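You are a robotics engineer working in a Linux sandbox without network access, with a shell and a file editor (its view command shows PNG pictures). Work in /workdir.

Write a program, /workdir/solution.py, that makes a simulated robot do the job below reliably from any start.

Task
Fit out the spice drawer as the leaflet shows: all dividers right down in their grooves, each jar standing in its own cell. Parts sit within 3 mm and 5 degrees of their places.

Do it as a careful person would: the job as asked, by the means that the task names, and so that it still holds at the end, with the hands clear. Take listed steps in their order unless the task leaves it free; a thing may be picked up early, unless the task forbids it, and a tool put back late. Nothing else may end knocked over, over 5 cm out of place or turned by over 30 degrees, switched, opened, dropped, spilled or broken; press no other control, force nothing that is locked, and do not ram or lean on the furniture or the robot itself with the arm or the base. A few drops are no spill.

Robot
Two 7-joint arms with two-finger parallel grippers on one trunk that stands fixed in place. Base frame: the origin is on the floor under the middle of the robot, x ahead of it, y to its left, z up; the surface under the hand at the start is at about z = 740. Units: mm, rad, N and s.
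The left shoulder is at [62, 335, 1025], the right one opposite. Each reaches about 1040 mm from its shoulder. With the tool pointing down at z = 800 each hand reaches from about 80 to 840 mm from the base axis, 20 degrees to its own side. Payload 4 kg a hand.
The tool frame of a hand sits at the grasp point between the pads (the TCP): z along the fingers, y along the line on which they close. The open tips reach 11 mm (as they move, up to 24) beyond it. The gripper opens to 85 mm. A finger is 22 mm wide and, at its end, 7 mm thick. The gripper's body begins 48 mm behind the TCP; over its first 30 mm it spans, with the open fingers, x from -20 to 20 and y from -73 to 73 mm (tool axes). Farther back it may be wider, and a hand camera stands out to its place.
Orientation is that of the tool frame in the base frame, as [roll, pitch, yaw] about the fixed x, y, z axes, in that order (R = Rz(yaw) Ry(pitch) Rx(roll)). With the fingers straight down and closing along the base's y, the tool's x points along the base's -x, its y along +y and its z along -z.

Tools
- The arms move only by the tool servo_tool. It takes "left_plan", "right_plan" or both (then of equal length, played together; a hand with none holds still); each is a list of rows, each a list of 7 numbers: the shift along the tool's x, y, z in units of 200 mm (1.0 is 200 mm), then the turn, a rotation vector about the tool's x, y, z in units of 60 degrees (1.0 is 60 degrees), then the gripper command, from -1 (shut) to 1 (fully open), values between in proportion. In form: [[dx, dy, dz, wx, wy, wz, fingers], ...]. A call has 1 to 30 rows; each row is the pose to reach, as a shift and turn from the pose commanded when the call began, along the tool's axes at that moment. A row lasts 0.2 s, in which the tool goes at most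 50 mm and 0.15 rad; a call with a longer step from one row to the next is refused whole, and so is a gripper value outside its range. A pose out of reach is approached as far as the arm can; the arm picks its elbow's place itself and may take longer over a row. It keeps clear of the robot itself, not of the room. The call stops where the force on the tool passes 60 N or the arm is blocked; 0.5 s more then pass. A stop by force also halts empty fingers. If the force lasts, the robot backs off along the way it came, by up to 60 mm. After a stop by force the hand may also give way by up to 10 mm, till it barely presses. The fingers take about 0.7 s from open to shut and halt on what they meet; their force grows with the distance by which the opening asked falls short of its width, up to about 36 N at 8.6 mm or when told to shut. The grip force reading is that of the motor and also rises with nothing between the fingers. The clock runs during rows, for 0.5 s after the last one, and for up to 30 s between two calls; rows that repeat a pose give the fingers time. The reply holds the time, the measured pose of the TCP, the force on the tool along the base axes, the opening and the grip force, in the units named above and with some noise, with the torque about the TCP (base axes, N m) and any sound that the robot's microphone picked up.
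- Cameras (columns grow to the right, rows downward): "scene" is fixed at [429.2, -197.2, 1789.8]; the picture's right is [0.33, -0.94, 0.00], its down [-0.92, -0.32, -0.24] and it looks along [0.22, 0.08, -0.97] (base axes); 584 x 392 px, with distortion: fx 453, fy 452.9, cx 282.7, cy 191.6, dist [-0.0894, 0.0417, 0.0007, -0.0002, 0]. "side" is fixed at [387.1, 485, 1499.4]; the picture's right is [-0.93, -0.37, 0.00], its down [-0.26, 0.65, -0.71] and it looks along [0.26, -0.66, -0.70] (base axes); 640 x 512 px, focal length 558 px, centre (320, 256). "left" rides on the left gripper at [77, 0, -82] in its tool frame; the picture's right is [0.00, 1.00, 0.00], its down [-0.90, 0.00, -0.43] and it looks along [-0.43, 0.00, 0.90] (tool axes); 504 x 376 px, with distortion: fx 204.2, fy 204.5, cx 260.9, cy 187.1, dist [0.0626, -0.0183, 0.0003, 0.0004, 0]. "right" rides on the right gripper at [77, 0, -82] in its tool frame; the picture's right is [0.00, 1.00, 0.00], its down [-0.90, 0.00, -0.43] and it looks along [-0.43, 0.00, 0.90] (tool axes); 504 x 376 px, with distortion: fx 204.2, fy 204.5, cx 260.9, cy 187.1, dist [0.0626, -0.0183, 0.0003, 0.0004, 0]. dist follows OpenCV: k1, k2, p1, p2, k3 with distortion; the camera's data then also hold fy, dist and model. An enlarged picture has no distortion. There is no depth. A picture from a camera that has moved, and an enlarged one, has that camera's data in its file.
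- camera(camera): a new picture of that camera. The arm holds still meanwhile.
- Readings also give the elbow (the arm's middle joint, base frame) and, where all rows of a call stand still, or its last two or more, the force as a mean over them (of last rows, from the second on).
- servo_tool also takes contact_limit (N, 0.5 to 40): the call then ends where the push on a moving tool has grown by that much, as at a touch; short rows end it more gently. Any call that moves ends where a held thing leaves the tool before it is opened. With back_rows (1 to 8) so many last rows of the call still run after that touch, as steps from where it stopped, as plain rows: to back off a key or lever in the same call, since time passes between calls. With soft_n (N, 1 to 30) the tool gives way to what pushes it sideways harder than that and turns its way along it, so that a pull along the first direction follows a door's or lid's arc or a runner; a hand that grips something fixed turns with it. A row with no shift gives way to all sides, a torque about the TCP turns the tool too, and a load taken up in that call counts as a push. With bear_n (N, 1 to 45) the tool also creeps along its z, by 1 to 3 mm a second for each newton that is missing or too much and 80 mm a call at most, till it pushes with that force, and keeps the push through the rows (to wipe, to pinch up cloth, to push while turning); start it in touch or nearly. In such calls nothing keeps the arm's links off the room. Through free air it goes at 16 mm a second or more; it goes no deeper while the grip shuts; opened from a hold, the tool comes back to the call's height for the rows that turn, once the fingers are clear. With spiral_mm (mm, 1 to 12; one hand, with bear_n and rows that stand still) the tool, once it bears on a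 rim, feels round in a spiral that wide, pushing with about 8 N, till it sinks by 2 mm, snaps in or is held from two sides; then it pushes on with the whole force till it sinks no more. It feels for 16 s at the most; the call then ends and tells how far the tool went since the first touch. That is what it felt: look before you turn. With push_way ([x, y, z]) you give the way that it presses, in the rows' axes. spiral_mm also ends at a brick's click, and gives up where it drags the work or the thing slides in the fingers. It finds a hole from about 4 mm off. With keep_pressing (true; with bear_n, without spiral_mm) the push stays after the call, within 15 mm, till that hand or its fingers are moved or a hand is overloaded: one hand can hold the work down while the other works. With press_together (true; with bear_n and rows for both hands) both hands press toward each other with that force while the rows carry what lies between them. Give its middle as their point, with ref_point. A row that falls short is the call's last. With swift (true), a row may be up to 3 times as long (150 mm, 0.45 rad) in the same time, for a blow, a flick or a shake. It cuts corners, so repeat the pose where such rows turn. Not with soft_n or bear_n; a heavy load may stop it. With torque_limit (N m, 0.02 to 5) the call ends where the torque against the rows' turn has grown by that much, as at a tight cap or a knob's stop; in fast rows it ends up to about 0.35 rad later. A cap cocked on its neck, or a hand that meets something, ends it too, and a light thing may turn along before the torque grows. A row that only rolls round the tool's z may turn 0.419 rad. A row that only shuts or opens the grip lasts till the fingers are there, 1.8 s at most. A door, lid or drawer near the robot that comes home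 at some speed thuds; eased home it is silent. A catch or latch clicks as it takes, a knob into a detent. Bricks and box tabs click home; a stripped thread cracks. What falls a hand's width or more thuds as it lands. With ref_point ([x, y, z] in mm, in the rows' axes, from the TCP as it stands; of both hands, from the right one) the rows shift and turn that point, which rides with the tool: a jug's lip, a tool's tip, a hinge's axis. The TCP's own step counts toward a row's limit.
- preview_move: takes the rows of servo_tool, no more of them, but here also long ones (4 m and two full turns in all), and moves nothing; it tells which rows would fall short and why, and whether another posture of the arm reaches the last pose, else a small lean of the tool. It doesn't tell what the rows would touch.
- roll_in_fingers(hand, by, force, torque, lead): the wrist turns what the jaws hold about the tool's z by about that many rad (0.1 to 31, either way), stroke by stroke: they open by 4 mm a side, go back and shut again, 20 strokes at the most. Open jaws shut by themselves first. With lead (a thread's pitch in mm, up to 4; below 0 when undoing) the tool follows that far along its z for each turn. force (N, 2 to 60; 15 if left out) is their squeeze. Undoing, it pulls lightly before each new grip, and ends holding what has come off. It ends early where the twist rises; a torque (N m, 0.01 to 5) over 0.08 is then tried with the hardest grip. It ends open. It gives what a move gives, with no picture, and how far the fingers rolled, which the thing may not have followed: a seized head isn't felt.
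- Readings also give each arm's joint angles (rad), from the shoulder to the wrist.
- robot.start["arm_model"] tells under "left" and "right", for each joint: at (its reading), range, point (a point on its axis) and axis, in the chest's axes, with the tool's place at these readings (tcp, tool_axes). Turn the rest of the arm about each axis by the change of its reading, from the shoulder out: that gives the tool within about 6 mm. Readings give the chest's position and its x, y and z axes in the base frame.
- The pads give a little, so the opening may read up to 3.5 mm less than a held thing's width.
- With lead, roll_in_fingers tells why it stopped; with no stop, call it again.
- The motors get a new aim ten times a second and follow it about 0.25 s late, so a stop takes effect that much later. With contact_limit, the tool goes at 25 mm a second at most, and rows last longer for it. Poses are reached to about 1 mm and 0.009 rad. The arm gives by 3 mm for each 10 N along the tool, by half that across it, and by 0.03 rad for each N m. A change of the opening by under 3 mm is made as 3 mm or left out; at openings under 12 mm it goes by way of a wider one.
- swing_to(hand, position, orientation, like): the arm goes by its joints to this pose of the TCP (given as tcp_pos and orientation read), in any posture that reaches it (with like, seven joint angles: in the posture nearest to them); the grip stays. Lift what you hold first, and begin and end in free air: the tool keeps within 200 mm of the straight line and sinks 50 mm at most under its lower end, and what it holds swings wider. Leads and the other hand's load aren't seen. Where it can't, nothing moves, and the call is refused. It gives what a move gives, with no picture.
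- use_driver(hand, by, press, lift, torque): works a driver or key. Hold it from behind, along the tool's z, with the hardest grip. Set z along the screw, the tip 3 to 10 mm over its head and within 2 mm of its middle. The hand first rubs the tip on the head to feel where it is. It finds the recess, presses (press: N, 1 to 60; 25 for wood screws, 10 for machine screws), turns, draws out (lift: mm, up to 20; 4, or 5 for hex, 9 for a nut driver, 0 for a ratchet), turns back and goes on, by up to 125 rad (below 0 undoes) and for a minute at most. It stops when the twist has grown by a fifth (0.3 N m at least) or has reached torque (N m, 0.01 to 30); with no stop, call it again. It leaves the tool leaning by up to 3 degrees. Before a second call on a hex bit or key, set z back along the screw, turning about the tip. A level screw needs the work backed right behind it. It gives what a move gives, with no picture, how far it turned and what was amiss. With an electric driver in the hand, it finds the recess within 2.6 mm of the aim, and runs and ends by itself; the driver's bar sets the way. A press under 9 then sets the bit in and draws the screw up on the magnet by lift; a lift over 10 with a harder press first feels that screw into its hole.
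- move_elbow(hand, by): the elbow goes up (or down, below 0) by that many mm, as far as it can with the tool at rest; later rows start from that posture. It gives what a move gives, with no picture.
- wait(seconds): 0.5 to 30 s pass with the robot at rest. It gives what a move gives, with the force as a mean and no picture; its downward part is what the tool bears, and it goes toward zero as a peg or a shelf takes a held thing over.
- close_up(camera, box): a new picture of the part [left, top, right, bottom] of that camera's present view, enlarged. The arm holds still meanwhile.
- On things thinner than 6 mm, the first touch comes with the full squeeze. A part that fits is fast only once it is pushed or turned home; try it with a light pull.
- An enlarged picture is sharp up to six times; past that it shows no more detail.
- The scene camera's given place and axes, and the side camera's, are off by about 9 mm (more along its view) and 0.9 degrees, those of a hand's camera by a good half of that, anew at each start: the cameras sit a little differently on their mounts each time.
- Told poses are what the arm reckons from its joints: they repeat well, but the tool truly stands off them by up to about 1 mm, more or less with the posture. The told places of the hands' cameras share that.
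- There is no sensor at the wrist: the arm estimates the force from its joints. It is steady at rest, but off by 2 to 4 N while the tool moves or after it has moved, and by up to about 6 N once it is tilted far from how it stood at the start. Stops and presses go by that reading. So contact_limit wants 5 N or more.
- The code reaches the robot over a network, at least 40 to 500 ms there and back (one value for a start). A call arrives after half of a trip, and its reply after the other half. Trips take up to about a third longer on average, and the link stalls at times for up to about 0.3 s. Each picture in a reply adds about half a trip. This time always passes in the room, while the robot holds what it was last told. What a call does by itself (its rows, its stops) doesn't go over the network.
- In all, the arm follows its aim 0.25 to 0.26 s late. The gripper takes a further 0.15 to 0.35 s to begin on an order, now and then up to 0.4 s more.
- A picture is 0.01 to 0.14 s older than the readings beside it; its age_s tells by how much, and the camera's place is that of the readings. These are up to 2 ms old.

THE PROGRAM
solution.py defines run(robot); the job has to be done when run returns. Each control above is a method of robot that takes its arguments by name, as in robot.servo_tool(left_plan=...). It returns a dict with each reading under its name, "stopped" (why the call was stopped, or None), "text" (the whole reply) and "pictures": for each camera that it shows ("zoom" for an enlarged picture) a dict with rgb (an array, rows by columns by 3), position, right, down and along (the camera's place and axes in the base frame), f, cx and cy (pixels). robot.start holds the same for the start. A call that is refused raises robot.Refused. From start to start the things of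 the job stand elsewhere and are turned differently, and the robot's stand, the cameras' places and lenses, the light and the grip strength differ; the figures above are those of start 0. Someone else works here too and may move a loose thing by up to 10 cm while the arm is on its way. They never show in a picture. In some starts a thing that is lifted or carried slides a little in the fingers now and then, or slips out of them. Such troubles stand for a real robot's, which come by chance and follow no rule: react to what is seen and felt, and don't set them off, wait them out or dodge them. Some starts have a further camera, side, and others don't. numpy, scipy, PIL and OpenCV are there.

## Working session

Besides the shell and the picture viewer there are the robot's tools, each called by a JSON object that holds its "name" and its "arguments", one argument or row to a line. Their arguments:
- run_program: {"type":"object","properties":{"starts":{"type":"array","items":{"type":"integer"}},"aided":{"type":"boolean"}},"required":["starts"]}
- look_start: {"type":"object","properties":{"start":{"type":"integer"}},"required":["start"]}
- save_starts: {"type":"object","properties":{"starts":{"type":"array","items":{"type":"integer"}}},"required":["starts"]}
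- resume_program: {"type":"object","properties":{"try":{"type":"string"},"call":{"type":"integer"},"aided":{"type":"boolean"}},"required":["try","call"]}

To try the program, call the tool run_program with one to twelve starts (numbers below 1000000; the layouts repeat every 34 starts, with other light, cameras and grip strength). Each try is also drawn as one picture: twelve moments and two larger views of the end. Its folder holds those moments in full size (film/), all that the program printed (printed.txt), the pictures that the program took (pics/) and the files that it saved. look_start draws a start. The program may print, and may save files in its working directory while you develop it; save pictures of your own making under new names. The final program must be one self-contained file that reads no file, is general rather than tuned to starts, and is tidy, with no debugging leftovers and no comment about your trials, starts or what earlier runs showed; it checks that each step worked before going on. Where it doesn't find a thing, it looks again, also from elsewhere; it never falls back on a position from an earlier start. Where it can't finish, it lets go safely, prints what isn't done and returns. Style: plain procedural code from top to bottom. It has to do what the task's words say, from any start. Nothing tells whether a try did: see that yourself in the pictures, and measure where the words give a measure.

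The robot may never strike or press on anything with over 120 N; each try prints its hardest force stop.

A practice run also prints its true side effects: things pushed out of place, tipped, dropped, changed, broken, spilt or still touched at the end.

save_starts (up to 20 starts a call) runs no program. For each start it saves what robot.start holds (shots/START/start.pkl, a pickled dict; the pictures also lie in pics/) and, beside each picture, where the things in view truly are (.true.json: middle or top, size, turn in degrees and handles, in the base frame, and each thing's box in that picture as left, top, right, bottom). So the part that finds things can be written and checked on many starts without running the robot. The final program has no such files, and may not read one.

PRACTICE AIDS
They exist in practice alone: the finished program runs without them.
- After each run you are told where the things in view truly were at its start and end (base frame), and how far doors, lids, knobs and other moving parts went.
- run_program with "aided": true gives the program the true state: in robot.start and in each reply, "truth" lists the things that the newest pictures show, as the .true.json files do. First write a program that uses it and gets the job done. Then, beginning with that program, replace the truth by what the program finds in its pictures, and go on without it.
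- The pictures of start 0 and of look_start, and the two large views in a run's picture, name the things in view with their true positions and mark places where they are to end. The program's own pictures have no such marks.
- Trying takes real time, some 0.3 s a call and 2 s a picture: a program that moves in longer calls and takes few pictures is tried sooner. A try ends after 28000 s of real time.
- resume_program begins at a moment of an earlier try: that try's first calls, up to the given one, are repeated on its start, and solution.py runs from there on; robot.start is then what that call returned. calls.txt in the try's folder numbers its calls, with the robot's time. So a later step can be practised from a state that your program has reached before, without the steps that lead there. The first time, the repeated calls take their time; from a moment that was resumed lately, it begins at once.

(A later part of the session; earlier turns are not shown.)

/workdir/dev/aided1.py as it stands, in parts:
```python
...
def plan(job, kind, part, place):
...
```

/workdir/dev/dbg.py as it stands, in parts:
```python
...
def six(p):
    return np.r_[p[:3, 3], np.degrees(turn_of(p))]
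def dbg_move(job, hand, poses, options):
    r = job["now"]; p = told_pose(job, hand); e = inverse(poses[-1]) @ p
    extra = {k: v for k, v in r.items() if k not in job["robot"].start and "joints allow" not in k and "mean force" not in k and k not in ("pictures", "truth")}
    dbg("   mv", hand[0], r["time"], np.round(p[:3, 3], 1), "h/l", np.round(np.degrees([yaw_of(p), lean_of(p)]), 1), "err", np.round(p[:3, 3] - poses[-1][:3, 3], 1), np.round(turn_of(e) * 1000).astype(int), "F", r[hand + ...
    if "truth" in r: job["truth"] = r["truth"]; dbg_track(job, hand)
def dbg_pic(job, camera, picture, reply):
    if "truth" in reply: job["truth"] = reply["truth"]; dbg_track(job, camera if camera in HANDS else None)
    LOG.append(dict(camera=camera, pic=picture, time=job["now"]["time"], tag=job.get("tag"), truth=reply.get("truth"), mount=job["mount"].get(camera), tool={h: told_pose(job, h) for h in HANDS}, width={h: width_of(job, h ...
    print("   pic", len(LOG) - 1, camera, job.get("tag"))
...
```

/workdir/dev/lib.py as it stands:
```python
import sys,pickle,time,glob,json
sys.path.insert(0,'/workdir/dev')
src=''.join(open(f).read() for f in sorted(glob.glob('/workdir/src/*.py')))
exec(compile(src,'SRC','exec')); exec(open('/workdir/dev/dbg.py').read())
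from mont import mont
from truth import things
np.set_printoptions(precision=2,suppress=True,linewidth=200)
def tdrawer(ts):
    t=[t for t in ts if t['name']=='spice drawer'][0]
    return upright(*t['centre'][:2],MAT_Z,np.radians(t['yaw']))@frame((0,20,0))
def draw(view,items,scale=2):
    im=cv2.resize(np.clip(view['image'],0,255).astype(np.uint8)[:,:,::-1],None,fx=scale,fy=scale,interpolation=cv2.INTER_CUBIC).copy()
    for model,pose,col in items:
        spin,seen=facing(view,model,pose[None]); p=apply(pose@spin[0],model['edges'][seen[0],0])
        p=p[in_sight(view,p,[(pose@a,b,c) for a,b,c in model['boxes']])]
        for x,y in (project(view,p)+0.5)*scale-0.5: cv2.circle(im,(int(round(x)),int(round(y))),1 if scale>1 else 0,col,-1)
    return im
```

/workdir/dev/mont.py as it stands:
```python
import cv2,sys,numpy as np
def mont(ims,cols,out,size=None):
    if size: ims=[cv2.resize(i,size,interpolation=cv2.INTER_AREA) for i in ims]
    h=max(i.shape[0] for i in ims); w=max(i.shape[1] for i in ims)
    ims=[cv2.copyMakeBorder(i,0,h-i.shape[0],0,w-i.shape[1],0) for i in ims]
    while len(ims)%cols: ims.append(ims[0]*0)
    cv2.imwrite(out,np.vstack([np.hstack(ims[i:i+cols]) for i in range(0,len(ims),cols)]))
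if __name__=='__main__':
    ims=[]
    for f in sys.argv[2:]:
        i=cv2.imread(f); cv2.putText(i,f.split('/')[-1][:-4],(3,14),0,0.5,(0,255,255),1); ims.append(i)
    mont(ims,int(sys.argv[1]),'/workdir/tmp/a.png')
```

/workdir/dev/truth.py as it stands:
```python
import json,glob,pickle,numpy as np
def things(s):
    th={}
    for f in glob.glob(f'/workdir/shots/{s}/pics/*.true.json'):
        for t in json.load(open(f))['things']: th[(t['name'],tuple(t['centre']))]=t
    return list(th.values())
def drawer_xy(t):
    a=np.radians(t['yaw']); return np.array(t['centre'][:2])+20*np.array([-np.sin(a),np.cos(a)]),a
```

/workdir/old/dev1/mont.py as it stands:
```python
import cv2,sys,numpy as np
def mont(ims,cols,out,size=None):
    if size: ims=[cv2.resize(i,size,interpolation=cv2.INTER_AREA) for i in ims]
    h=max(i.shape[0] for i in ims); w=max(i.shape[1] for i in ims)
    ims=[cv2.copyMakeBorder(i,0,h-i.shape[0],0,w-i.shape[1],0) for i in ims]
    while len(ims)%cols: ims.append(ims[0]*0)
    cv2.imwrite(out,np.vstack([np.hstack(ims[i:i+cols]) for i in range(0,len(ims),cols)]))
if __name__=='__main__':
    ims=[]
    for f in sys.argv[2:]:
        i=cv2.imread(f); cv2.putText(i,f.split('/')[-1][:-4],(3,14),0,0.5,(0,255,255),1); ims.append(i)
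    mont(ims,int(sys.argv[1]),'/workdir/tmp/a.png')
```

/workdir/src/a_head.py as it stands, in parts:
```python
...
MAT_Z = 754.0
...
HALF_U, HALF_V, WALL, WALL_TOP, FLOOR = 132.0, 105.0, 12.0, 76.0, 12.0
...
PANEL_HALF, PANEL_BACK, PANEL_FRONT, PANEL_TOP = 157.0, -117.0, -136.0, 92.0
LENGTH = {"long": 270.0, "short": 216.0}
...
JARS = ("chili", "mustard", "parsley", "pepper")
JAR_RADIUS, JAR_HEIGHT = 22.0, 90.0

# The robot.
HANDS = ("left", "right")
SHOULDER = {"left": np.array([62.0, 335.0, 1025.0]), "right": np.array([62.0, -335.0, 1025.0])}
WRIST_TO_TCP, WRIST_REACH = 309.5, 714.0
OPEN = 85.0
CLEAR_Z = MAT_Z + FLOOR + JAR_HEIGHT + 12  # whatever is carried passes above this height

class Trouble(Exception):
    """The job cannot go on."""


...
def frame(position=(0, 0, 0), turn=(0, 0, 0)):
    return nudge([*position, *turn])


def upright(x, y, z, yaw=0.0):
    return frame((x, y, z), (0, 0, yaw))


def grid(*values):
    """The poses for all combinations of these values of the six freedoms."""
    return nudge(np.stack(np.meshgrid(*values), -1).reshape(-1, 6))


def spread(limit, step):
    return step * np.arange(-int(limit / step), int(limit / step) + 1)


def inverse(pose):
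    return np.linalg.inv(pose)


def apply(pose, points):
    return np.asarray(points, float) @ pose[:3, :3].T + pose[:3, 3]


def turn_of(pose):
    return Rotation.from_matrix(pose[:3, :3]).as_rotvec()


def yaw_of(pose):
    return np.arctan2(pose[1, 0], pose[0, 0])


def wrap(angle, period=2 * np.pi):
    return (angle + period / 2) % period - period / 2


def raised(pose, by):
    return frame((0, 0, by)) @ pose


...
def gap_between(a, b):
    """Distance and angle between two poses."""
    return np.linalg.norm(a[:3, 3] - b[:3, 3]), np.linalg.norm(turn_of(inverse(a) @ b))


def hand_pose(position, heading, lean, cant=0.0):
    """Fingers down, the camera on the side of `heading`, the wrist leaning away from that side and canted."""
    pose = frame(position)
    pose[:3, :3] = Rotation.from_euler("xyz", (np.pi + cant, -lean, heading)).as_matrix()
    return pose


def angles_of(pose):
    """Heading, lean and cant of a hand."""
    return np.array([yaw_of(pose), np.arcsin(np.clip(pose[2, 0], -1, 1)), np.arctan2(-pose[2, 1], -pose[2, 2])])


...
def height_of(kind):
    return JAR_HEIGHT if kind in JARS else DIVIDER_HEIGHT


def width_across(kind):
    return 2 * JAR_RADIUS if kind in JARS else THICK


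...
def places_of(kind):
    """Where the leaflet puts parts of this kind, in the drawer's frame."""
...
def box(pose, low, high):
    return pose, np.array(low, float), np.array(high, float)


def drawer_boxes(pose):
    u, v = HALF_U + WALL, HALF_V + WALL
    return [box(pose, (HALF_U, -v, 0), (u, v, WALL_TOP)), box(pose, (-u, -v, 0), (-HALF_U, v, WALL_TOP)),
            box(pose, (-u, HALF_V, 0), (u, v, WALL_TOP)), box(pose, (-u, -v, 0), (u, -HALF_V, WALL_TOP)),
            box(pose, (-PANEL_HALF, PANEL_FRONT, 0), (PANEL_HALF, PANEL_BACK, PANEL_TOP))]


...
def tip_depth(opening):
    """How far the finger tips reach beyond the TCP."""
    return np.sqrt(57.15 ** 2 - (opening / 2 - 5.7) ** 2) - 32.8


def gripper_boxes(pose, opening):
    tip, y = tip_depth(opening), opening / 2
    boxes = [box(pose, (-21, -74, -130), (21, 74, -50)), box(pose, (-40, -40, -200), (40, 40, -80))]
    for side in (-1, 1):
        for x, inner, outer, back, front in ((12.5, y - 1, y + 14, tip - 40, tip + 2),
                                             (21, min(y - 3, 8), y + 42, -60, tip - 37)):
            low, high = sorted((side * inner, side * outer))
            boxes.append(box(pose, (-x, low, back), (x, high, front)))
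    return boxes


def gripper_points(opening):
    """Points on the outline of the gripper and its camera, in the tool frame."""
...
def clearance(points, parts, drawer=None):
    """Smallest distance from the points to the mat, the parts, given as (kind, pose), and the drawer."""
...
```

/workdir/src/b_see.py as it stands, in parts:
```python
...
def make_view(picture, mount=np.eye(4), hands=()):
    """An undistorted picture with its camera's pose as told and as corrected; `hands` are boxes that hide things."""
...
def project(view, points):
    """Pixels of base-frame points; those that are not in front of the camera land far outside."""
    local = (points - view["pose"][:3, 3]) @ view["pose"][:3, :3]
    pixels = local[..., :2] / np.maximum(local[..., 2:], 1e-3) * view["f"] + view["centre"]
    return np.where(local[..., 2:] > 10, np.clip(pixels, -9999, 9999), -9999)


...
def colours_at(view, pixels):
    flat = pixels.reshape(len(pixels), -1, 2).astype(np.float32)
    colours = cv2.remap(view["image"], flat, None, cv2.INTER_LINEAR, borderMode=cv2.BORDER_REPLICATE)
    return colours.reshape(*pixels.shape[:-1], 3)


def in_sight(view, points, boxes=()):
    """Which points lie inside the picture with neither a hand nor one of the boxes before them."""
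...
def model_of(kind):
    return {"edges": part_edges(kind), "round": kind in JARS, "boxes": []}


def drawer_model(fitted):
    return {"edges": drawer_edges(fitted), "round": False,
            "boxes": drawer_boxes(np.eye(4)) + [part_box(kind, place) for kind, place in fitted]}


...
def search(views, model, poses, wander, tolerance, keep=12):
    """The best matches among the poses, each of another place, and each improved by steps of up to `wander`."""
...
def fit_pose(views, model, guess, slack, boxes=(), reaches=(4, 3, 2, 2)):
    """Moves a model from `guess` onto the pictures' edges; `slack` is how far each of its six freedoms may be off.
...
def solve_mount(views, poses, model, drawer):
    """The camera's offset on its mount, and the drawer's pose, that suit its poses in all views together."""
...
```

```bash
cd /workdir && python3 - <<'E'
s=open('src/a_head.py').read()
s=s.replace('''JAR_RADIUS, JAR_HEIGHT = 22.0, 90.0
''','''JAR_RADIUS, JAR_HEIGHT = 22.0, 90.0
ENTRY = WALL_TOP - FLOOR  # a part is this far above its seat as it enters the drawer
COLOURS = {"long": (222, 197, 158), "short": (130, 88, 68), "chili": (182, 68, 54), "mustard": (222, 166, 50),
           "parsley": (90, 119, 63), "pepper": (76, 71, 65)}
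''').replace('''SHOULDER =''','''SIDE, OTHER = {"left": 1, "right": -1}, {"left": "right", "right": "left"}
SHOULDER =''',1).replace('WRIST_TO_TCP, WRIST_REACH = 309.5, 714.0','WRIST_TO_TCP, WRIST_REACH, MAX_HEADING = 309.5, 714.0, 1.95')
s=s.replace('''class Trouble(Exception):
    """The job cannot go on."""
''','''class Setback(Exception):
    """A step has not worked."""
''').replace('box(pose, (-40, -40, -200), (40, 40, -80))','box(pose, (-42, -42, -340), (42, 42, -80))')
open('src/a_head.py','w').write(s)
E
cat > src/c_move.py <<'E'


# ---------------------------------------------------------------- moving

def told_pose(job, hand):
    pose = frame(job["now"][hand + "_tcp_pos"])
    pose[:3, :3] = Rotation.from_euler("xyz", job["now"][hand + "_orientation"]).as_matrix()
    return pose


def width_of(job, hand):
    return job["now"][hand + "_gripper_width"]


def play(job, hand, poses, **options):
    """One call of servo_tool through these poses. Returns why it stopped, or None."""
    rows = []
    for pose in poses:
        step = inverse(job["aim"][hand]) @ pose
        row = [*step[:3, 3] / 200, *turn_of(step) / (np.pi / 3), 2 * job["jaws"][hand] / OPEN - 1]
        rows.append([float(value) for value in row])
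    job["now"] = job["robot"].servo_tool(**{hand + "_plan": rows}, **options)
    distance, angle = gap_between(told_pose(job, hand), poses[-1])
    astray = distance > 20 or angle > 0.1 or "out of reach" in job["now"]["text"]
    stopped = job["now"]["stopped"] or ("the arm fell short" if astray else None)
    job["aim"][hand] = told_pose(job, hand) if stopped else poses[-1]
    dbg_move(job, hand, poses, options)  #DBG
    return stopped


def try_move(job, hand, *targets, step=35.0, **options):
    """Moves straight from target to target, `step` mm a row. Returns why it stopped early, or None."""
    poses = [job["aim"][hand]]
    for target in targets:
        start = poses[-1]
        distance, angle = gap_between(start, target)
        turn, count = turn_of(inverse(start) @ target), int(max(distance / step, angle / 0.12)) + 1
        for share in np.arange(1, count + 1) / count:
            poses.append(frame(share * (target[:3, 3] - start[:3, 3])) @ start @ frame(turn=share * turn))
    for first in range(1, len(poses), 28):
        stopped = play(job, hand, poses[first:first + 28], **options)
        if stopped:
            return stopped
    return None


def move(job, hand, *targets, **options):
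    stopped = try_move(job, hand, *targets, **options)
    if stopped:
        raise Setback(f"the {hand} hand did not get through its move ({stopped})")


def set_jaws(job, hand, opening):
    job["jaws"][hand] = opening
    play(job, hand, [job["aim"][hand]] * 3)


def settle(job, hand, target, points=((0, 0, 0),)):
    """Goes to a pose close by, in free air, and takes out what the arm misses it by at these points of the tool."""
    for _ in range(4):
        move(job, hand, target, step=10)
        if (np.abs(apply(inverse(target) @ told_pose(job, hand), points) - points) < (1.3, 0.7, 1.8)).all():
            break
        job["aim"][hand] = told_pose(job, hand)


def wrist_distance(hand, pose):
    return np.linalg.norm(pose[:3, 3] - WRIST_TO_TCP * pose[:3, 2] - SHOULDER[hand])


def reachable(hand, pose, lift=0.0):
    return abs(yaw_of(pose)) < MAX_HEADING and wrist_distance(hand, raised(pose, lift)) < WRIST_REACH


def within_reach(hand, pose):
    """The pose, drawn level toward the shoulder as far as the arm needs."""
    for _ in range(100):
        if wrist_distance(hand, pose) <= WRIST_REACH:
            break
        way = (SHOULDER[hand] - pose[:3, 3] + WRIST_TO_TCP * pose[:3, 2]) * (1, 1, 0)
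        pose = frame(4 * way / np.linalg.norm(way)) @ pose
    return pose


def travel(job, hand, target, hanging=25.0):
    """Goes up, over and down to the target, with what hangs below the TCP clear of the kit.

    The heading never passes the robot's own side, where the last wrist joint has its stop.
    """
    start = job["aim"][hand]
    first, last = angles_of(start), angles_of(target)
    if abs(first[0]) > 2.4:
        first[0] = -SIDE[hand] * np.sign(job["now"][hand + "_joint angles"][6]) * np.pi + wrap(first[0] - np.pi)
    low, high = (np.maximum(pose[:3, 3], (-np.inf, -np.inf, CLEAR_Z + hanging)) for pose in (start, target))
    count = 2 + int(np.abs(last - first).max() / 0.5 + np.linalg.norm(high - low) / 200)
    path = [within_reach(hand, hand_pose(low + share * (high - low), *(first + share * (last - first))))
            for share in np.linspace(0, 1, count)]
    move(job, hand, *path, target)


def go_empty(job, hand, target):
    distance, angle = gap_between(job["aim"][hand], target)
    if distance > 25 or angle > 0.1:
        job["jaws"][hand] = OPEN
        travel(job, hand, target)


def park(job, hand):
    """Takes a hand out to its own side, out of the other's way and of the scene camera's view."""
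    go_empty(job, hand, hand_pose((400, SIDE[hand] * 620, 1050), SIDE[hand] * 0.3, 0.1))


def viewing_pose(hand, point, heading, lean, distance, dip=0.3):
    """A pose in which the hand's camera has the point `dip` rad from the tool's z toward the fingers."""
    pose = hand_pose((0, 0, 0), heading, lean)
    target = apply(pose, np.array([77 - distance * np.sin(dip), 0, -82 + distance * np.cos(dip)]))
    return within_reach(hand, frame(point - target) @ pose)


def watch(job, hand):
    """Stands a hand off at its own side, from where its camera looks slantwise at what is held over the drawer."""
    heading = -SIDE[hand] + np.clip(wrap(yaw_of(job["drawer"]), np.pi / 2), -0.15, 0.15)
    go_empty(job, hand, viewing_pose(hand, apply(job["drawer"], (0, 0, WALL_TOP + 20)), heading, 0.85, 560, 0.0))
E
cat > src/d_find.py <<'E'


# ---------------------------------------------------------------- finding things

def look(job, camera, around=None, radius=0.0):
    """A new view from a camera, enlarged to what lies within `radius` mm of the point `around` if that is given."""
    if around is None:
        reply = job["robot"].camera(camera=camera)
    else:
        lens = job["lens"][camera]
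        carrier = told_pose(job, camera) if camera in HANDS else np.eye(4)
        lens = {**lens, "pose": carrier @ lens["pose"] @ job["mount"][camera]}
        size = np.array(lens["inside"].shape[::-1])
        half = size * min(0.5, radius * lens["f"][0] / np.linalg.norm(around - lens["pose"][:3, 3]) / size[0])
        middle = np.clip(project(lens, around), half, size - half)
        reply = job["robot"].close_up(camera=camera, box=[int(value) for value in (*middle - half, *middle + half)])
    picture = reply["pictures"][camera if around is None else "zoom"]
    dbg_pic(job, camera, picture, reply)  #DBG
    hands = [part for hand in HANDS for part in gripper_boxes(told_pose(job, hand), width_of(job, hand))]
    return make_view(picture, job["mount"][camera], hands)


def colour_of(view, points, boxes=()):
    points = points[in_sight(view, points, boxes)]
    return np.median(colours_at(view, project(view, points)[None])[0], 0) if len(points) > 2 else None


def hue_of(colour):
    red, green, blue = np.log(np.array(colour) + 2.0)
    return np.array([red - green, blue - green, 0.4 * np.log(max(colour) + 2.0)])


def kind_by_colour(view, kind, pose):
    """Which of the kinds of this shape the top of a part looks like, if any."""
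    spots = (product((-9, 0, 9), (-9, 0, 9), [0]) if kind in JARS
             else product((-100, -65, -54, -44, -10, 0, 10, 44, 54, 65, 100), [0], [0]))
    colour = colour_of(view, apply(pose, list(spots)))
    if colour is None:
        return None
    gaps = {name: np.linalg.norm(hue_of(colour) - hue_of(usual)) for name, usual in COLOURS.items()
            if name == "long" or (name in JARS) == (kind in JARS)}
    return min(gaps, key=gaps.get)


def has_white_front(view, drawer):
    front, back = (colour_of(view, apply(drawer, [(x, y, z) for x in range(-108, 109, 18)]))
                   for y, z in ((PANEL_BACK - 9, PANEL_TOP), (HALF_V + WALL / 2, WALL_TOP)))
    return front is None or back is None or hue_of(front)[1] > hue_of(back)[1] + 0.08


def see_drawer(job, view, slack=(10, 10, 2, 0.005, 0.005, 0.05), boxes=()):
    """The drawer's pose in a view, or None: first where it was last, then around there, then anywhere."""
    model, last = drawer_model(job["fitted"]), job["drawer"]
    pose, share = (None, 0.0) if last is None else fit_pose([view], model, last, slack, boxes)
    sweeps = [] if last is None else [(last @ grid(spread(30, 5), spread(30, 5), 0, 0, 0, spread(0.06, 0.03)), 6)]
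    sweeps += [(grid(np.arange(400, 900, 12), spread(400, 12), MAT_Z, 0, 0, spread(np.pi, 0.087)), 12)]
    for poses, step in sweeps:
        if share < 0.8:
            found = search([view], model, poses, np.array([0.7, 0.7, 0.3, 0, 0, 0.004]) * step, step)
            fits = [fit_pose([view], model, guess, slack, boxes) for guess in found]
            pose, share = max([(pose, share)] + [fit for fit in fits if has_white_front(view, fit[0])],
                              key=lambda fit: fit[1])
    dbg_drawer(job, pose, share)  #DBG
    return pose if share > 0.6 else None


def align_to_drawer(job, view, boxes=()):
    """Corrects a distant view's camera pose so that it has the drawer where that is known to be."""
    seen = see_drawer(job, view, (15, 15, 15, 0.01, 0.01, 0.05), boxes)
    if seen is None or gap_between(seen, job["drawer"])[0] > 60:
        return False
    view["pose"] = job["drawer"] @ inverse(seen) @ view["pose"]
    return True


def level(drawer):
    return upright(*drawer[:2, 3], MAT_Z, yaw_of(drawer))


def over_drawer(job):
    return apply(job["drawer"], (0, 0, WALL_TOP))


def find_drawer(job):
    """Finds the drawer roughly with the scene camera or, failing that, from above with either hand."""
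    for camera in ("scene", *HANDS):
        for hand in HANDS:
            park(job, hand)
        if camera in HANDS:
            go_empty(job, camera, viewing_pose(camera, np.array([650, 0, MAT_Z]), 0, 0.5, 420))
        seen = see_drawer(job, look(job, camera), (15, 15, 15, 0.01, 0.01, 0.05))
        if seen is not None:
            job["drawer"] = level(seen)
            return
    raise Setback("the drawer is not to be seen")


def measure_drawer(job, hand):
    """Takes the drawer's pose from close above it."""
    go_empty(job, hand, viewing_pose(hand, over_drawer(job), 0, 0.4, 240))
    seen = see_drawer(job, look(job, hand))
    if seen is None:
        raise Setback("the drawer is not where it was")
    job["drawer"] = level(seen)


def calibrate(job, hand):
    """Finds how a hand's camera sits on its mount, from several views of the drawer."""
    views, poses, model = [], [], drawer_model(job["fitted"])
    park(job, OTHER[hand])
    for heading, lean, distance in ((0, 25, 260), (80, 5, 190), (-10, 0, 190), (-100, 15, 200), (-60, 40, 200)):
        heading, lean = np.radians([SIDE[hand] * heading, lean])
        go_empty(job, hand, viewing_pose(hand, over_drawer(job), heading, lean, distance))
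        view = look(job, hand)
        seen = see_drawer(job, view, (15, 15, 6, 0.012, 0.012, 0.05))
        if seen is not None:
            views.append(view)
            poses.append(seen)
            job["drawer"] = level(seen)
    if len(views) < 4:
        raise Setback(f"the {hand} camera does not see the drawer well")
    mount, drawer, miss = solve_mount(views, poses, model, job["drawer"])
    dbg("mount", hand, six(mount), six(drawer), miss)  #DBG
    if miss > 1.0:
        raise Setback(f"the views of the {hand} camera do not agree")
    job["mount"][hand], job["drawer"] = mount, level(drawer)
    job["calibrated"].add(hand)


def things_about(job, but=None):
    """All known parts as (kind, pose), without the loose one at `but`."""
    return ([(kind, job["drawer"] @ place) for kind, place in job["fitted"]]
            + [(kind, pose) for kind, pose in job["loose"] if pose is not but])


def missing_kinds(job):
    kinds = [kind for kind in (*LENGTH, *JARS) for _ in places_of(kind)]
    for kind, _ in things_about(job):
        kinds.remove(kind)
    return kinds


def body_points(kind, pose):
    """Points well inside a part."""
    if kind in JARS:
        return apply(pose, [(0, 0, z) for z in range(-75, -10, 15)])
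    return apply(pose, list(product(np.linspace(-0.45, 0.45, 19) * LENGTH[kind], [0], (-10, -28, -46))))


def note_standing(job, view, middle):
    """Adds the parts that a view shows standing on the mat, around `middle`, to the loose ones."""
    hidden = drawer_boxes(job["drawer"])
    for shape in ("long", "short", JARS[0]):
        if not any(kind == shape or kind in JARS and shape in JARS for kind in missing_kinds(job)):
            continue
        model, top = model_of(shape), MAT_Z + height_of(shape)
        step, turns = (5, 0) if shape in JARS else (7, spread(np.pi / 2, 0.052))
        poses = grid(middle[0] + spread(200, step), middle[1] + spread(200, step), top, 0, 0, turns)
        outside = np.abs(apply(inverse(job["drawer"]), poses[:, :3, 3])[:, :2]) > (HALF_U + 20, HALF_V + 20)
        found = search([view], model, poses[outside.any(1)], np.array([8, 4, 0, 0, 0, 0.03]), step, keep=30)
        fits = [fit_pose([view], model, pose, (6, 4, 3, 0.03, 0.002, 0.03), hidden) for pose in found]
        for pose, share in sorted(fits, key=lambda fit: -fit[1]):
            kind = kind_by_colour(view, shape, pose)
            shown = in_sight(view, apply(pose, model["edges"][:, 0]), hidden).mean()
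            free = clearance(body_points(shape, pose), things_about(job), job["drawer"]) > 7
            if (kind == shape or kind in JARS) and kind in missing_kinds(job) and share > 0.5 and shown > 0.6 and free:
                job["loose"].append((kind, upright(*pose[:2, 3], top, yaw_of(pose))))
                dbg_part(job, "found", kind, pose, share)  #DBG


def survey(job):
    """Finds the loose parts: with the scene camera, then, while some are missing, from above with the hands."""
    job["loose"] = []
    for hand in HANDS:
        park(job, hand)
    view = look(job, "scene", over_drawer(job), 400)
    if align_to_drawer(job, view):
        job["mount"]["scene"] = inverse(view["told"]) @ view["pose"]
    sides = {hand: over_drawer(job) + (0, SIDE[hand] * 290, -40) for hand in HANDS}
    for hand in HANDS:
        if missing_kinds(job):
            note_standing(job, look(job, "scene", sides[hand], 330), sides[hand])
    for hand in HANDS:
        if missing_kinds(job):
            go_empty(job, hand, viewing_pose(hand, sides[hand], 0, 0.4, 300))
            note_standing(job, look(job, hand), sides[hand])
            park(job, hand)
E
cat > src/e_plan.py <<'E'


# ---------------------------------------------------------------- planning

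def grips_on(kind):
    """Ways to hold a part from above, each as its cost and the tool's pose in the part's frame."""
    offsets = {"long": {0: 0, -54: 9}, "short": {27: 0, -27: 2}}.get(kind, {0: 0})
    grips = []
    for lean, sink, offset in product((20, 25, 30, 35, 40, 45), (19, 13) if kind in JARS else (24, 16), offsets):
        angle = np.radians(lean)
        tips = hand_pose((offset + sink * np.tan(angle) / 2, 0, -sink), 0, angle)
        grips.append((lean - 0.6 * sink + offsets[offset] + 0.6 * max(lean - 30, 0),
                      tips @ frame((0, 0, -tip_depth(width_across(kind))))))
    return grips


def turns_of(kind):
    """The turns about its upright that leave a part's shape as it is."""
    return [upright(0, 0, 0, angle) for angle in np.radians(np.arange(0, 360, 15 if kind in JARS else 180))]


def has_room(kind, tool, parts, drawer, play_by):
    """Whether the gripper, shut on a part and opened by `play_by` mm, is clear of all else."""
    points = np.concatenate([gripper_points(width_across(kind) + more) for more in (0, play_by)])
    return clearance(apply(tool, points), parts, drawer) > 2.5


def best_turn(hand, kind, grip, pose, parts, drawer, lift, play_by):
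    """The cost and the pose, among a part's equal ones, in which this grip suits the hand best; or None."""
    options = []
    for turned in pose @ TURNS[kind]:
        tool = turned @ grip
        if reachable(hand, tool, lift):
            options.append((0.02 * wrist_distance(hand, tool) + abs(yaw_of(tool)), turned))
    options.sort(key=lambda option: option[0])
    return next((option for option in options if has_room(kind, option[1] @ grip, parts, drawer, play_by)), None)


def plan_fit(job, kind, part, place, drawer):
    """The easiest way to take a part to its place with the drawer standing at `drawer`, or None."""
    fitted = [(name, drawer @ seat) for name, seat in job["fitted"]]
    others, plans = [(name, pose) for name, pose in job["loose"] if pose is not part] + fitted, []
    for hand in HANDS:
        across = SIDE[hand] * (part - drawer)[1, 3] < -60
        for cost, grip in sorted(GRIPS[kind], key=lambda option: option[0]):
            put = best_turn(hand, kind, grip, drawer @ place, fitted, drawer, CLEAR_Z - MAT_Z - FLOOR, 8)
            pick = put and best_turn(hand, kind, grip, part, others, drawer, CLEAR_Z - MAT_Z, 14)
            if pick:
                plans.append({"cost": cost + put[0] + pick[0] + 12 * across, "hand": hand, "across": across,
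                              "kind": kind, "grip": grip, "part": part, "pick": pick[1],
                              "goal": inverse(drawer) @ put[1]})
                break
    return min(plans, key=lambda plan: plan["cost"], default=None)


def steps_left(job):
    """The places that are still empty, in the leaflet's order."""
    return [(kind, place) for kind in (*LENGTH, *JARS) for place in places_of(kind)
            if not any(name == kind and np.allclose(seat, place) for name, seat in job["fitted"])]


def drawer_outline(drawer):
    corners = [(x, y, 40) for x in np.linspace(-1, 1, 13) * (HALF_U + WALL) for y in (-HALF_V - WALL, HALF_V + WALL)]
    corners += [(x, y, 40) for x in (-HALF_U - WALL, HALF_U + WALL) for y in np.linspace(-1, 1, 11) * HALF_V]
    corners += [(x, y, 40) for x in np.linspace(-1, 1, 13) * PANEL_HALF for y in (PANEL_BACK, PANEL_FRONT)]
    return apply(drawer, corners + [(0, PANEL_FRONT - 22, 40)])


def plan_drawer(job):
    """The nearest stand of the drawer, toward the robot between the racks, in which the parts can all be put in."""
    best = None
    for distance in range(0, 131, 13):
        stands = [frame((-distance, distance * slant, 0)) @ job["drawer"] for slant in (0, -0.1, 0.1, -0.2, 0.2)]
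        stand = max(stands, key=lambda pose: min(clearance(drawer_outline(pose), job["loose"]), 30))
        plans = [plan_fit(job, kind, part, place, stand) for kind, place in steps_left(job)
                 for name, part in job["loose"] if name == kind]
        cost = 0.1 * distance + 6 * (distance > 0) + 100 * plans.count(None)
        cost += max((plan["cost"] for plan in plans if plan), default=0)
        dbg("stand", distance, plans.count(None), cost)  #DBG
        if best is None or cost < best[0]:
            best = cost, stand
        elif best[0] < 100:
            break
    return best[1]


GRIPS = {kind: grips_on(kind) for kind in (*LENGTH, *JARS)}
TURNS = {kind: np.array(turns_of(kind)) for kind in (*LENGTH, *JARS)}
E
cat > dev/t_plan.py <<'E'
from lib import *
import builtins
def jobof(s):
    ts=things(s); loose=[(t['name'].split()[0],upright(*t['centre'][:2],t['foot_top_z'][1],np.radians(t['yaw']))) for t in ts if t['name'].split()[0] in COLOURS]
    return dict(drawer=tdrawer(ts),loose=loose,fitted=[])
dbg=lambda *a:0
def one(s):
    job=jobof(s); t0=time.time(); D0=job['drawer']; D=plan_drawer(job); job['drawer']=D; out=[]
    n=len(job['loose']); gap=clearance(drawer_outline(D),job['loose'])
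    for kind,place in steps_left(job):
        plans=[p for p in (plan_fit(job,kind,part,place,D) for k,part in job['loose'] if k==kind) if p]
        if not plans: out.append('----'); continue
        p=min(plans,key=lambda p:p['cost']); job['loose']=[x for x in job['loose'] if x[1] is not p['part']]; job['fitted'].append((kind,place))
        out.append(p['hand'][0]+('*' if p['across'] else '')+str(round(np.degrees(angles_of(p['grip'])[1])))+('o' if kind=='long' and p['grip'][0,3]<-40 else ''))
    return f"{s} n{n} {D0[:2,3].round()} yaw {np.degrees(yaw_of(D0)):.0f} pull {(D-D0)[:2,3].round()} gap {gap:.0f} {' '.join(out)} t {time.time()-t0:.1f}"
from multiprocessing import Pool
with Pool(4) as P: print('\n'.join(P.map(one,range(34))))
E
mv src/d_move.py old/ ; nproc; cd dev && python3 t_plan.py
```

```text
2
stand 0 2 276.16
stand 13 1 163.78
stand 26 0 61.65
stand 39 0 49.76
stand 52 0 50.33
stand 0 1 184.65
stand 13 0 68.23
stand 26 0 69.27
stand 0 3 347.26
stand 13 1 176.43
stand 26 1 165.14
stand 39 0 54.5
stand 52 0 55.0
stand 0 5 569.12
stand 13 5 556.46
stand 26 5 556.4
stand 39 3 387.15
stand 52 3 368.41
stand 65 3 361.7
stand 78 3 354.38
stand 91 3 352.08
stand 104 3 350.93
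stand 117 3 351.99
stand 130 3 353.06
stand 0 4 438.89
stand 13 4 445.43
stand 26 0 43.66
stand 39 4 444.73
stand 0 0 50.93
stand 13 0 51.57
stand 0 4 463.13
stand 13 4 470.23
stand 26 4 460.9
stand 39 0 61.99
stand 52 0 63.07
stand 0 0 50.93
stand 13 0 53.61
stand 0 4 470.67
stand 13 3 362.98
stand 26 3 359.32
stand 39 0 65.67
stand 52 0 57.68
stand 65 0 54.53
stand 78 0 55.64
stand 0 0 32.89
stand 13 0 39.95
stand 0 3 349.39
stand 13 1 191.69
stand 26 0 69.23
stand 39 0 70.28
stand 0 3 355.15
stand 13 3 362.19
stand 26 3 363.23
stand 39 0 69.94
stand 52 0 66.39
stand 65 0 67.43
stand 0 4 476.54
stand 13 3 376.25
stand 26 3 357.93
stand 39 3 354.62
stand 52 3 351.38
stand 65 3 349.11
stand 78 3 348.99
stand 91 3 350.09
stand 104 3 349.6
stand 117 3 350.67
stand 130 3 351.75
stand 0 0 38.21
stand 13 0 44.93
stand 0 0 52.53
stand 13 0 50.48
stand 26 0 48.01
stand 39 0 48.33
stand 0 0 34.78
stand 13 0 41.85
stand 0 0 34.45
stand 13 0 41.58
stand 0 3 349.4
stand 13 3 356.34
stand 26 0 74.08
stand 39 0 70.51
stand 52 0 67.67
stand 65 0 61.41
stand 78 0 58.1
stand 91 0 54.9
stand 104 0 55.97
stand 0 0 46.51
stand 13 0 46.73
stand 0 5 577.62
stand 13 5 577.15
stand 26 3 370.16
stand 39 3 363.17
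stand 52 2 288.84
stand 65 1 182.82
stand 78 0 75.37
stand 91 0 65.01
stand 104 0 58.7
stand 117 0 58.77
stand 0 0 54.89
stand 13 0 47.32
stand 26 0 48.44
stand 0 7 742.83
stand 13 7 746.9
stand 26 7 747.23
stand 39 7 748.38
stand 52 3 354.03
stand 65 3 350.69
stand 78 0 49.46
stand 91 0 50.62
stand 0 0 43.43
stand 13 0 46.12
stand 0 0 35.87
stand 13 0 42.93
stand 0 3 347.74
stand 13 2 283.93
stand 26 1 165.64
stand 39 0 63.37
stand 52 0 55.97
stand 65 0 52.71
stand 78 0 53.15
stand 0 0 55.01
stand 13 0 55.62
stand 0 0 43.66
stand 13 0 50.71
stand 0 3 330.41
stand 13 3 337.45
stand 26 3 338.49
stand 39 3 339.54
stand 52 3 340.58
stand 65 3 341.63
stand 78 3 342.67
stand 91 3 343.72
stand 104 3 344.76
stand 117 3 345.81
stand 130 0 46.85
stand 0 0 34.36
stand 13 0 41.41
stand 0 3 338.23
stand 13 0 55.42
stand 26 0 43.68
stand 39 0 44.78
stand 0 0 50.91
stand 13 0 58.01
stand 0 0 56.38
stand 13 0 63.43
stand 0 0 37.84
stand 13 0 41.05
stand 0 4 473.78
stand 13 4 476.59
stand 26 3 362.86
stand 39 1 204.15
stand 52 1 185.02
stand 65 1 181.83
stand 78 1 163.79
stand 91 0 64.83
stand 104 0 61.6
stand 117 0 59.32
stand 130 0 56.14
0 n11 [ 609. -132.] yaw -2 pull [0. 0.] gap 39 l20 l20 l20 r20 r20 r20 r20 l20 l20 l20 l20 t 1.3
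1 n11 [ 724. -100.] yaw -89 pull [-91.   0.] gap 40 l25 l20 l20 r20 r20 r20 r20 l20 l20 l20 l30 t 4.1
2 n11 [690. -87.] yaw -79 pull [0. 0.] gap 17 l25o l20 l20 r20 r20 r20 r20 l20 l20 l30 r*20 t 1.3
3 n11 [690.  10.] yaw 174 pull [0. 0.] gap 40 l20 l20 l20 r40 r20 r20 r20 l30 l25 l20 l20 t 1.7
4 n11 [ 688. -155.] yaw 96 pull [-65. -13.] gap 25 l20 l20 l20o r20 r20 r20 r20 l25 l20 l20 l20 t 3.9
5 n11 [558. -31.] yaw -93 pull [0. 0.] gap 29 l20 l20 l20 r20 r20 r20 r20 l20 l20 l20 l20 t 1.1
6 n11 [715. -17.] yaw -88 pull [-39.   0.] gap 39 l20o l20 l20 r20 r20 r20 r20 l20 l20 l20 l30 t 3.1
7 n11 [713. -93.] yaw -91 pull [-13.   0.] gap 40 r*30 l30 l20 r20 r20 r20 r20 l25 l30 l35 r*25 t 1.7
8 n11 [713. -50.] yaw -89 pull [-39.   0.] gap 39 l25o l20 l20 r20 r20 r20 r20 l20 l20 l25 l30 t 3.2
9 n11 [ 675. -112.] yaw -90 pull [0. 0.] gap 40 r*20 l25 l20 r20 r20 r20 r20 l20 l30 l35 r*20 t 1.4
10 n11 [627. -81.] yaw 175 pull [0. 0.] gap 19 l20 l20 l20 r20 r20 r20 r20 l30 l25 l20 l20 t 1.5
11 n11 [608.  17.] yaw 2 pull [-130.  -26.] gap 40 l20 l20 l20 r20 r20 r20 r20 l20 l20 l20 l20 t 7.7
12 n11 [772. -76.] yaw -86 pull [-104.    0.] gap 40 l30 l20 l20 r20 r20 r20 r20 l20 l20 l25 l30 t 4.7
13 n11 [ 706. -103.] yaw -9 pull [-13.   0.] gap 38 l20 l20 l25 r20 r20 r20 r25 l20 l20 l20 l25 t 1.6
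14 n11 [737. -65.] yaw -4 pull [-78. -16.] gap 35 l20 l20 l20 r20 r20 r20 r20 l20 l20 l20 l20 t 4.7
15 n11 [ 720. -106.] yaw -89 pull [-26.   0.] gap 39 r*30 l20o l20 r20 r20 r20 r20 l20 l30 l35 r*20 t 2.0
16 n11 [ 735. -160.] yaw -89 pull [-52.   0.] gap 40 r*20 l25o l20 r20 r20 r20 r20 l25 l35 r*25 r*20 t 2.3
17 n11 [711. -76.] yaw -87 pull [-78.   0.] gap 40 l20 l20 ---- r20 r20 r20 r20 l20 l20 l20 l25 t 7.6
18 n11 [752. -15.] yaw -89 pull [-104.    0.] gap 40 l20 l20 ---- r20 r20 r20 r20 l20 l20 l20 l20 t 6.9
19 n11 [660. -26.] yaw -91 pull [-26.   5.] gap 32 l20 l20 l20 r20 r20 r20 r20 l20 l20 l20 l20 t 3.2
20 n11 [ 659. -121.] yaw -89 pull [0. 0.] gap 39 r*20 l20 l20 r20 r20 r20 r20 l20 l25 l30 r*20 t 1.2
21 n11 [591. -15.] yaw 85 pull [0. 0.] gap 29 l20 l20 l20 r20 r20 r20 r20 l20 l20 l20 l20 t 1.6
22 n11 [ 619. -112.] yaw -91 pull [-26.  -5.] gap 28 l20 l20 l20 r20 r20 r20 r20 l20 l20 l20 l25 t 2.2
23 n11 [ 624. -123.] yaw -167 pull [0. 0.] gap 32 l20o l20 l20 r20 r20 r20 r20 l35 l30 l25 l20 t 1.3
24 n11 [668. -88.] yaw -89 pull [0. 0.] gap 40 r*20 l20 l20 r20 r20 r20 r20 l20 l20 l30 r*20 t 1.3
25 n11 [ 540. -119.] yaw 172 pull [0. 0.] gap 37 l20 l20 l20 r20 r20 r20 r20 l25 l20 l20 l20 t 1.2
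26 n11 [755. -48.] yaw -91 pull [-130.    0.] gap 40 l20 l20 l20 r20 r20 r20 r20 l20 l20 l20 l20 t 5.2
27 n11 [684.  41.] yaw -91 pull [0. 0.] gap 40 l30 l20 l20 r20 r20 r20 r20 l20 l20 l20 l25 t 1.3
28 n11 [606. -22.] yaw 88 pull [0. 0.] gap 34 l20 l20 l20 r20 r20 r20 r20 l20 l20 l20 l20 t 1.7
29 n11 [727. -55.] yaw -87 pull [-65.   0.] gap 40 l20o l20 l20 r20 r20 r20 r20 l20 l20 l20 l30 t 2.6
30 n11 [ 604. -147.] yaw -89 pull [0. 0.] gap 40 l25 l20 l20 r20 r20 r20 r20 l20 l20 l25 l30 t 1.0
31 n11 [665. -93.] yaw -89 pull [-26.   0.] gap 40 l20o l20 l20 r20 r20 r20 r20 l20 l20 l20 l30 t 2.1
32 n11 [623. -78.] yaw -90 pull [0. 0.] gap 40 l20 l20 l20 r20 r20 r20 r20 l20 l20 l20 l25 t 1.0
33 n11 [690. -86.] yaw -173 pull [-39.   0.] gap 40 l25 l20 l20 r35 r20 r20 r20 l35 l30 l20 l20 t 2.8
```

```bash
cd /workdir/dev && cat > t_clear.py <<'E'
from lib import *
def jobof(s):
    ts=things(s); loose=[(t['name'].split()[0],upright(*t['centre'][:2],t['foot_top_z'][1],np.radians(t['yaw']))) for t in ts if t['name'].split()[0] in COLOURS]
    return dict(drawer=tdrawer(ts),loose=loose,fitted=[])
for s in range(34):
    job=jobof(s)
    for kind,part in job['loose']:
        if kind in JARS: continue
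        others=[x for x in job['loose'] if x[1] is not part]
        def cl(off,sink,lean):
            a=np.radians(lean); g=hand_pose((off+sink*np.tan(a)/2,0,-sink),0,a)@frame((0,0,-tip_depth(6)))
            P=part if abs(yaw_of(part))<1.6 else part@upright(0,0,0,np.pi)
            return clearance(apply(P@g,np.concatenate([gripper_points(6),gripper_points(18)])),others,job['drawer'])
        c0=cl(0 if kind=='long' else 27,24,20)
        if c0<5:
            print(s,kind,part[:2,3],round(c0,1))
            for sink in (24,16,11): print('     sink',sink,[[round(cl(o,sink,l)) for o in ((-80,-54,-27,0,27,54,80) if kind=='long' else (-81,-27,27,81))] for l in (10,20,30)])
E
python3 t_clear.py | head -70
```

```text
0 long [634. 123.] 2.3
     sink 24 [[7, 6, 5, 8, 4, 4, 8], [2, 9, 5, 2, 6, 2, 2], [-5, 8, 2, -5, 7, 2, -5]]
     sink 16 [[6, 7, 5, 10, 4, 4, 12], [1, 9, 5, 8, 6, 4, 9], [-3, 9, 5, 3, 6, 4, 3]]
     sink 11 [[6, 7, 5, 10, 5, 5, 11], [0, 10, 5, 7, 7, 4, 8], [-4, 11, 5, 6, 9, 4, 6]]
1 long [694. 186.] 2.3
     sink 24 [[16, 6, 5, 8, 5, 5, 8], [13, 8, 4, 2, 7, 2, 2], [8, 8, 2, -5, 8, 2, -5]]
     sink 16 [[18, 6, 5, 11, 6, 6, 13], [18, 8, 5, 8, 7, 6, 10], [13, 12, 5, 3, 6, 5, 3]]
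     sink 11 [[18, 6, 5, 10, 6, 6, 13], [18, 9, 5, 7, 8, 6, 10], [14, 13, 5, 6, 9, 5, 8]]
2 long [640. 198.] 2.3
     sink 24 [[1, 5, 5, 8, 5, 5, 8], [-3, 8, 4, 2, 6, 2, 2], [-7, 6, 2, -5, 7, 2, -5]]
     sink 16 [[0, 6, 5, 10, 5, 5, 13], [-5, 8, 4, 7, 7, 5, 9], [-9, 5, 5, 3, 6, 5, 3]]
     sink 11 [[0, 6, 5, 10, 5, 5, 12], [-6, 9, 4, 7, 7, 5, 9], [-10, 8, 5, 5, 9, 5, 7]]
2 short [ 632. -288.] 4.6
     sink 24 [[16, -4, 6, 16], [13, -8, 5, 13], [8, -8, 4, 8]]
     sink 16 [[18, -4, 8, 18], [18, -9, 5, 16], [15, -6, 3, 15]]
     sink 11 [[18, -4, 12, 18], [18, -8, 8, 17], [18, -4, 3, 14]]
3 long [746. 320.] 2.3
     sink 24 [[8, 7, 6, 8, 5, 6, 8], [2, 9, 5, 2, 7, 2, 2], [-5, 3, 2, -5, 8, 2, -5]]
     sink 16 [[9, 7, 6, 11, 6, 6, 13], [6, 9, 6, 8, 7, 6, 10], [3, 3, 6, 3, 7, 5, 3]]
     sink 11 [[8, 7, 6, 11, 6, 6, 13], [6, 10, 6, 8, 8, 6, 10], [5, 8, 6, 7, 9, 6, 7]]
4 long [738.  30.] -2.8
     sink 24 [[1, 0, -2, -2, -2, -7, -9], [1, -1, -2, -3, -4, -8, -7], [1, 0, -2, -3, -5, -5, -5]]
     sink 16 [[6, 6, 6, 4, 3, -7, -9], [2, 2, 2, 2, 2, -7, -6], [2, 0, -1, -3, -4, -4, -7]]
     sink 11 [[11, 10, 9, 8, 7, -5, -9], [7, 7, 6, 5, 4, -5, -5], [2, 1, 1, 1, 1, -3, -8]]
4 long [734. 116.] 2.3
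     sink 24 [[8, 6, 6, 8, 14, 13, 15], [2, 8, 4, 2, 13, 10, 13], [-5, 4, 2, -5, 8, 8, 8]]
     sink 16 [[9, 6, 6, 11, 18, 18, 16], [7, 9, 5, 8, 17, 14, 18], [3, 3, 6, 3, 6, 12, 13]]
     sink 11 [[9, 7, 6, 11, 18, 18, 16], [6, 10, 5, 8, 18, 18, 18], [5, 8, 6, 6, 9, 14, 14]]
5 long [577. 257.] 2.3
     sink 24 [[-9, 5, 5, 8, 5, 5, 8], [-13, 3, 4, 2, 6, 2, 2], [-15, -5, 2, -5, 7, 2, -5]]
     sink 16 [[-8, 5, 5, 10, 5, 5, 13], [-12, 8, 4, 7, 7, 5, 10], [-16, 3, 5, 3, 6, 5, 3]]
     sink 11 [[-5, 6, 5, 10, 6, 5, 13], [-8, 9, 4, 7, 7, 5, 9], [-13, 4, 5, 5, 9, 5, 7]]
6 long [681. 268.] 2.3
     sink 24 [[8, 6, 5, 8, 16, 13, 15], [2, 8, 4, 2, 13, 12, 12], [-5, 3, 2, -5, 7, 8, 8]]
     sink 16 [[8, 6, 5, 10, 18, 18, 15], [6, 9, 4, 7, 16, 16, 15], [3, 3, 5, 3, 5, 15, 10]]
     sink 11 [[8, 6, 5, 9, 18, 18, 16], [6, 9, 4, 7, 18, 18, 18], [5, 8, 5, 5, 9, 18, 12]]
7 long [692. 193.] 2.3
     sink 24 [[8, 5, 5, 8, 5, 5, 8], [2, 8, 4, 2, 6, 2, 2], [-5, 2, 2, -5, 7, 2, -5]]
     sink 16 [[8, 6, 5, 10, 5, 5, 13], [5, 8, 4, 7, 7, 5, 9], [3, 3, 5, 3, 6, 5, 3]]
     sink 11 [[7, 6, 5, 10, 5, 5, 12], [5, 9, 4, 7, 7, 5, 9], [4, 8, 5, 5, 9, 5, 7]]
8 long [684. 236.] -4.9
     sink 24 [[8, -3, -7, -2, 5, 5, 8], [2, 2, -7, -5, 6, 2, 2], [-5, 3, -7, -6, -2, 2, -5]]
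     sink 16 [[8, -2, -6, -3, 5, 5, 12], [6, 3, -6, -6, 6, 5, 9], [3, 3, -4, -7, 3, 4, 3]]
     sink 11 [[8, 2, -1, -3, 5, 5, 12], [6, 4, -3, -6, 7, 4, 8], [5, 8, -2, -7, 8, 5, 6]]
9 long [650. 174.] 2.3
     sink 24 [[8, 6, 6, 8, 5, 5, 8], [2, 8, 5, 2, 6, 2, 2], [-5, 3, 2, -5, 7, 2, -5]]
     sink 16 [[8, 6, 5, 10, 5, 5, 13], [6, 9, 5, 8, 7, 5, 10], [3, 3, 6, 3, 6, 5, 3]]
     sink 11 [[8, 7, 5, 10, 6, 5, 12], [6, 10, 5, 7, 8, 5, 9], [5, 8, 5, 6, 9, 5, 7]]
10 long [632. 248.] 2.3
     sink 24 [[2, 5, 5, 8, 5, 5, 8], [-2, 8, 4, 2, 7, 2, 2], [-6, 7, 2, -5, 6, 2, -5]]
     sink 16 [[2, 6, 4, 9, 5, 5, 11], [-4, 8, 4, 7, 7, 5, 9], [-8, 6, 5, 3, 5, 5, 3]]
     sink 11 [[1, 6, 4, 9, 6, 6, 12], [-5, 9, 4, 6, 8, 5, 9], [-9, 9, 4, 5, 9, 5, 7]]
10 short [ 661. -237.] -3.5
     sink 24 [[8, 2, -2, -5], [8, 2, -3, -5], [8, 2, -5, -6]]
     sink 16 [[12, 7, 3, 1], [12, 5, 2, -2], [11, 4, -3, -4]]
     sink 11 [[16, 11, 8, 1], [14, 8, 5, 1], [13, 5, 1, -2]]
11 long [585. 155.] -4.3
     sink 24 [[-4, -4, -4, -4, -4, -4, -4], [-4, -4, -4, -4, -4, -4, -4], [-4, -4, -4, -4, -4, -4, -4]]
     sink 16 [[-2, -2, -2, -2, -2, -2, -2], [-2, -2, -2, -2, -2, -2, -2], [-4, -4, -4, -4, -4, -4, -4]]
     sink 11 [[0, 0, 0, 0, 0, 0, 0], [0, 0, 0, 0, 0, 0, 0], [-2, -2, -2, -2, -2, -2, -2]]
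11 long [582. 241.] 2.9
     sink 24 [[8, 15, 11, 8, 5, 5, 8], [2, 9, 10, 3, 6, 2, 2], [-5, 3, 8, 3, 8, 2, -5]]
     sink 16 [[8, 18, 14, 16, 5, 5, 12], [6, 13, 14, 11, 7, 5, 9], [3, 3, 14, 5, 7, 5, 3]]
     sink 11 [[8, 18, 14, 15, 5, 5, 12], [6, 17, 14, 14, 7, 5, 9], [5, 8, 14, 10, 10, 5, 7]]
13 long [706. 164.] 2.3
     sink 24 [[8, -1, -1, 8, 6, 6, -2], [2, 0, 0, 2, 7, 2, 2], [-5, 2, -1, -5, 8, 2, -5]]
     sink 16 [[8, -1, -1, 10, 6, 6, -1], [6, 0, 0, 6, 7, 6, 5], [3, 3, -1, 3, 9, 5, 3]]
     sink 11 [[8, 2, -1, 10, 6, 6, 2], [6, 2, -1, 6, 8, 5, 6], [5, 5, -1, 3, 11, 6, 7]]
14 long [726.  79.] -5.3
     sink 24 [[-5, -5, -4, -5, -5, -4, -2], [-5, -5, -4, -5, -6, -5, -3], [-5, -6, -4, -5, -6, -5, -3]]Exception ignored on flushing sys.stdout:
BrokenPipeError: [Errno 32] Broken pipe
```

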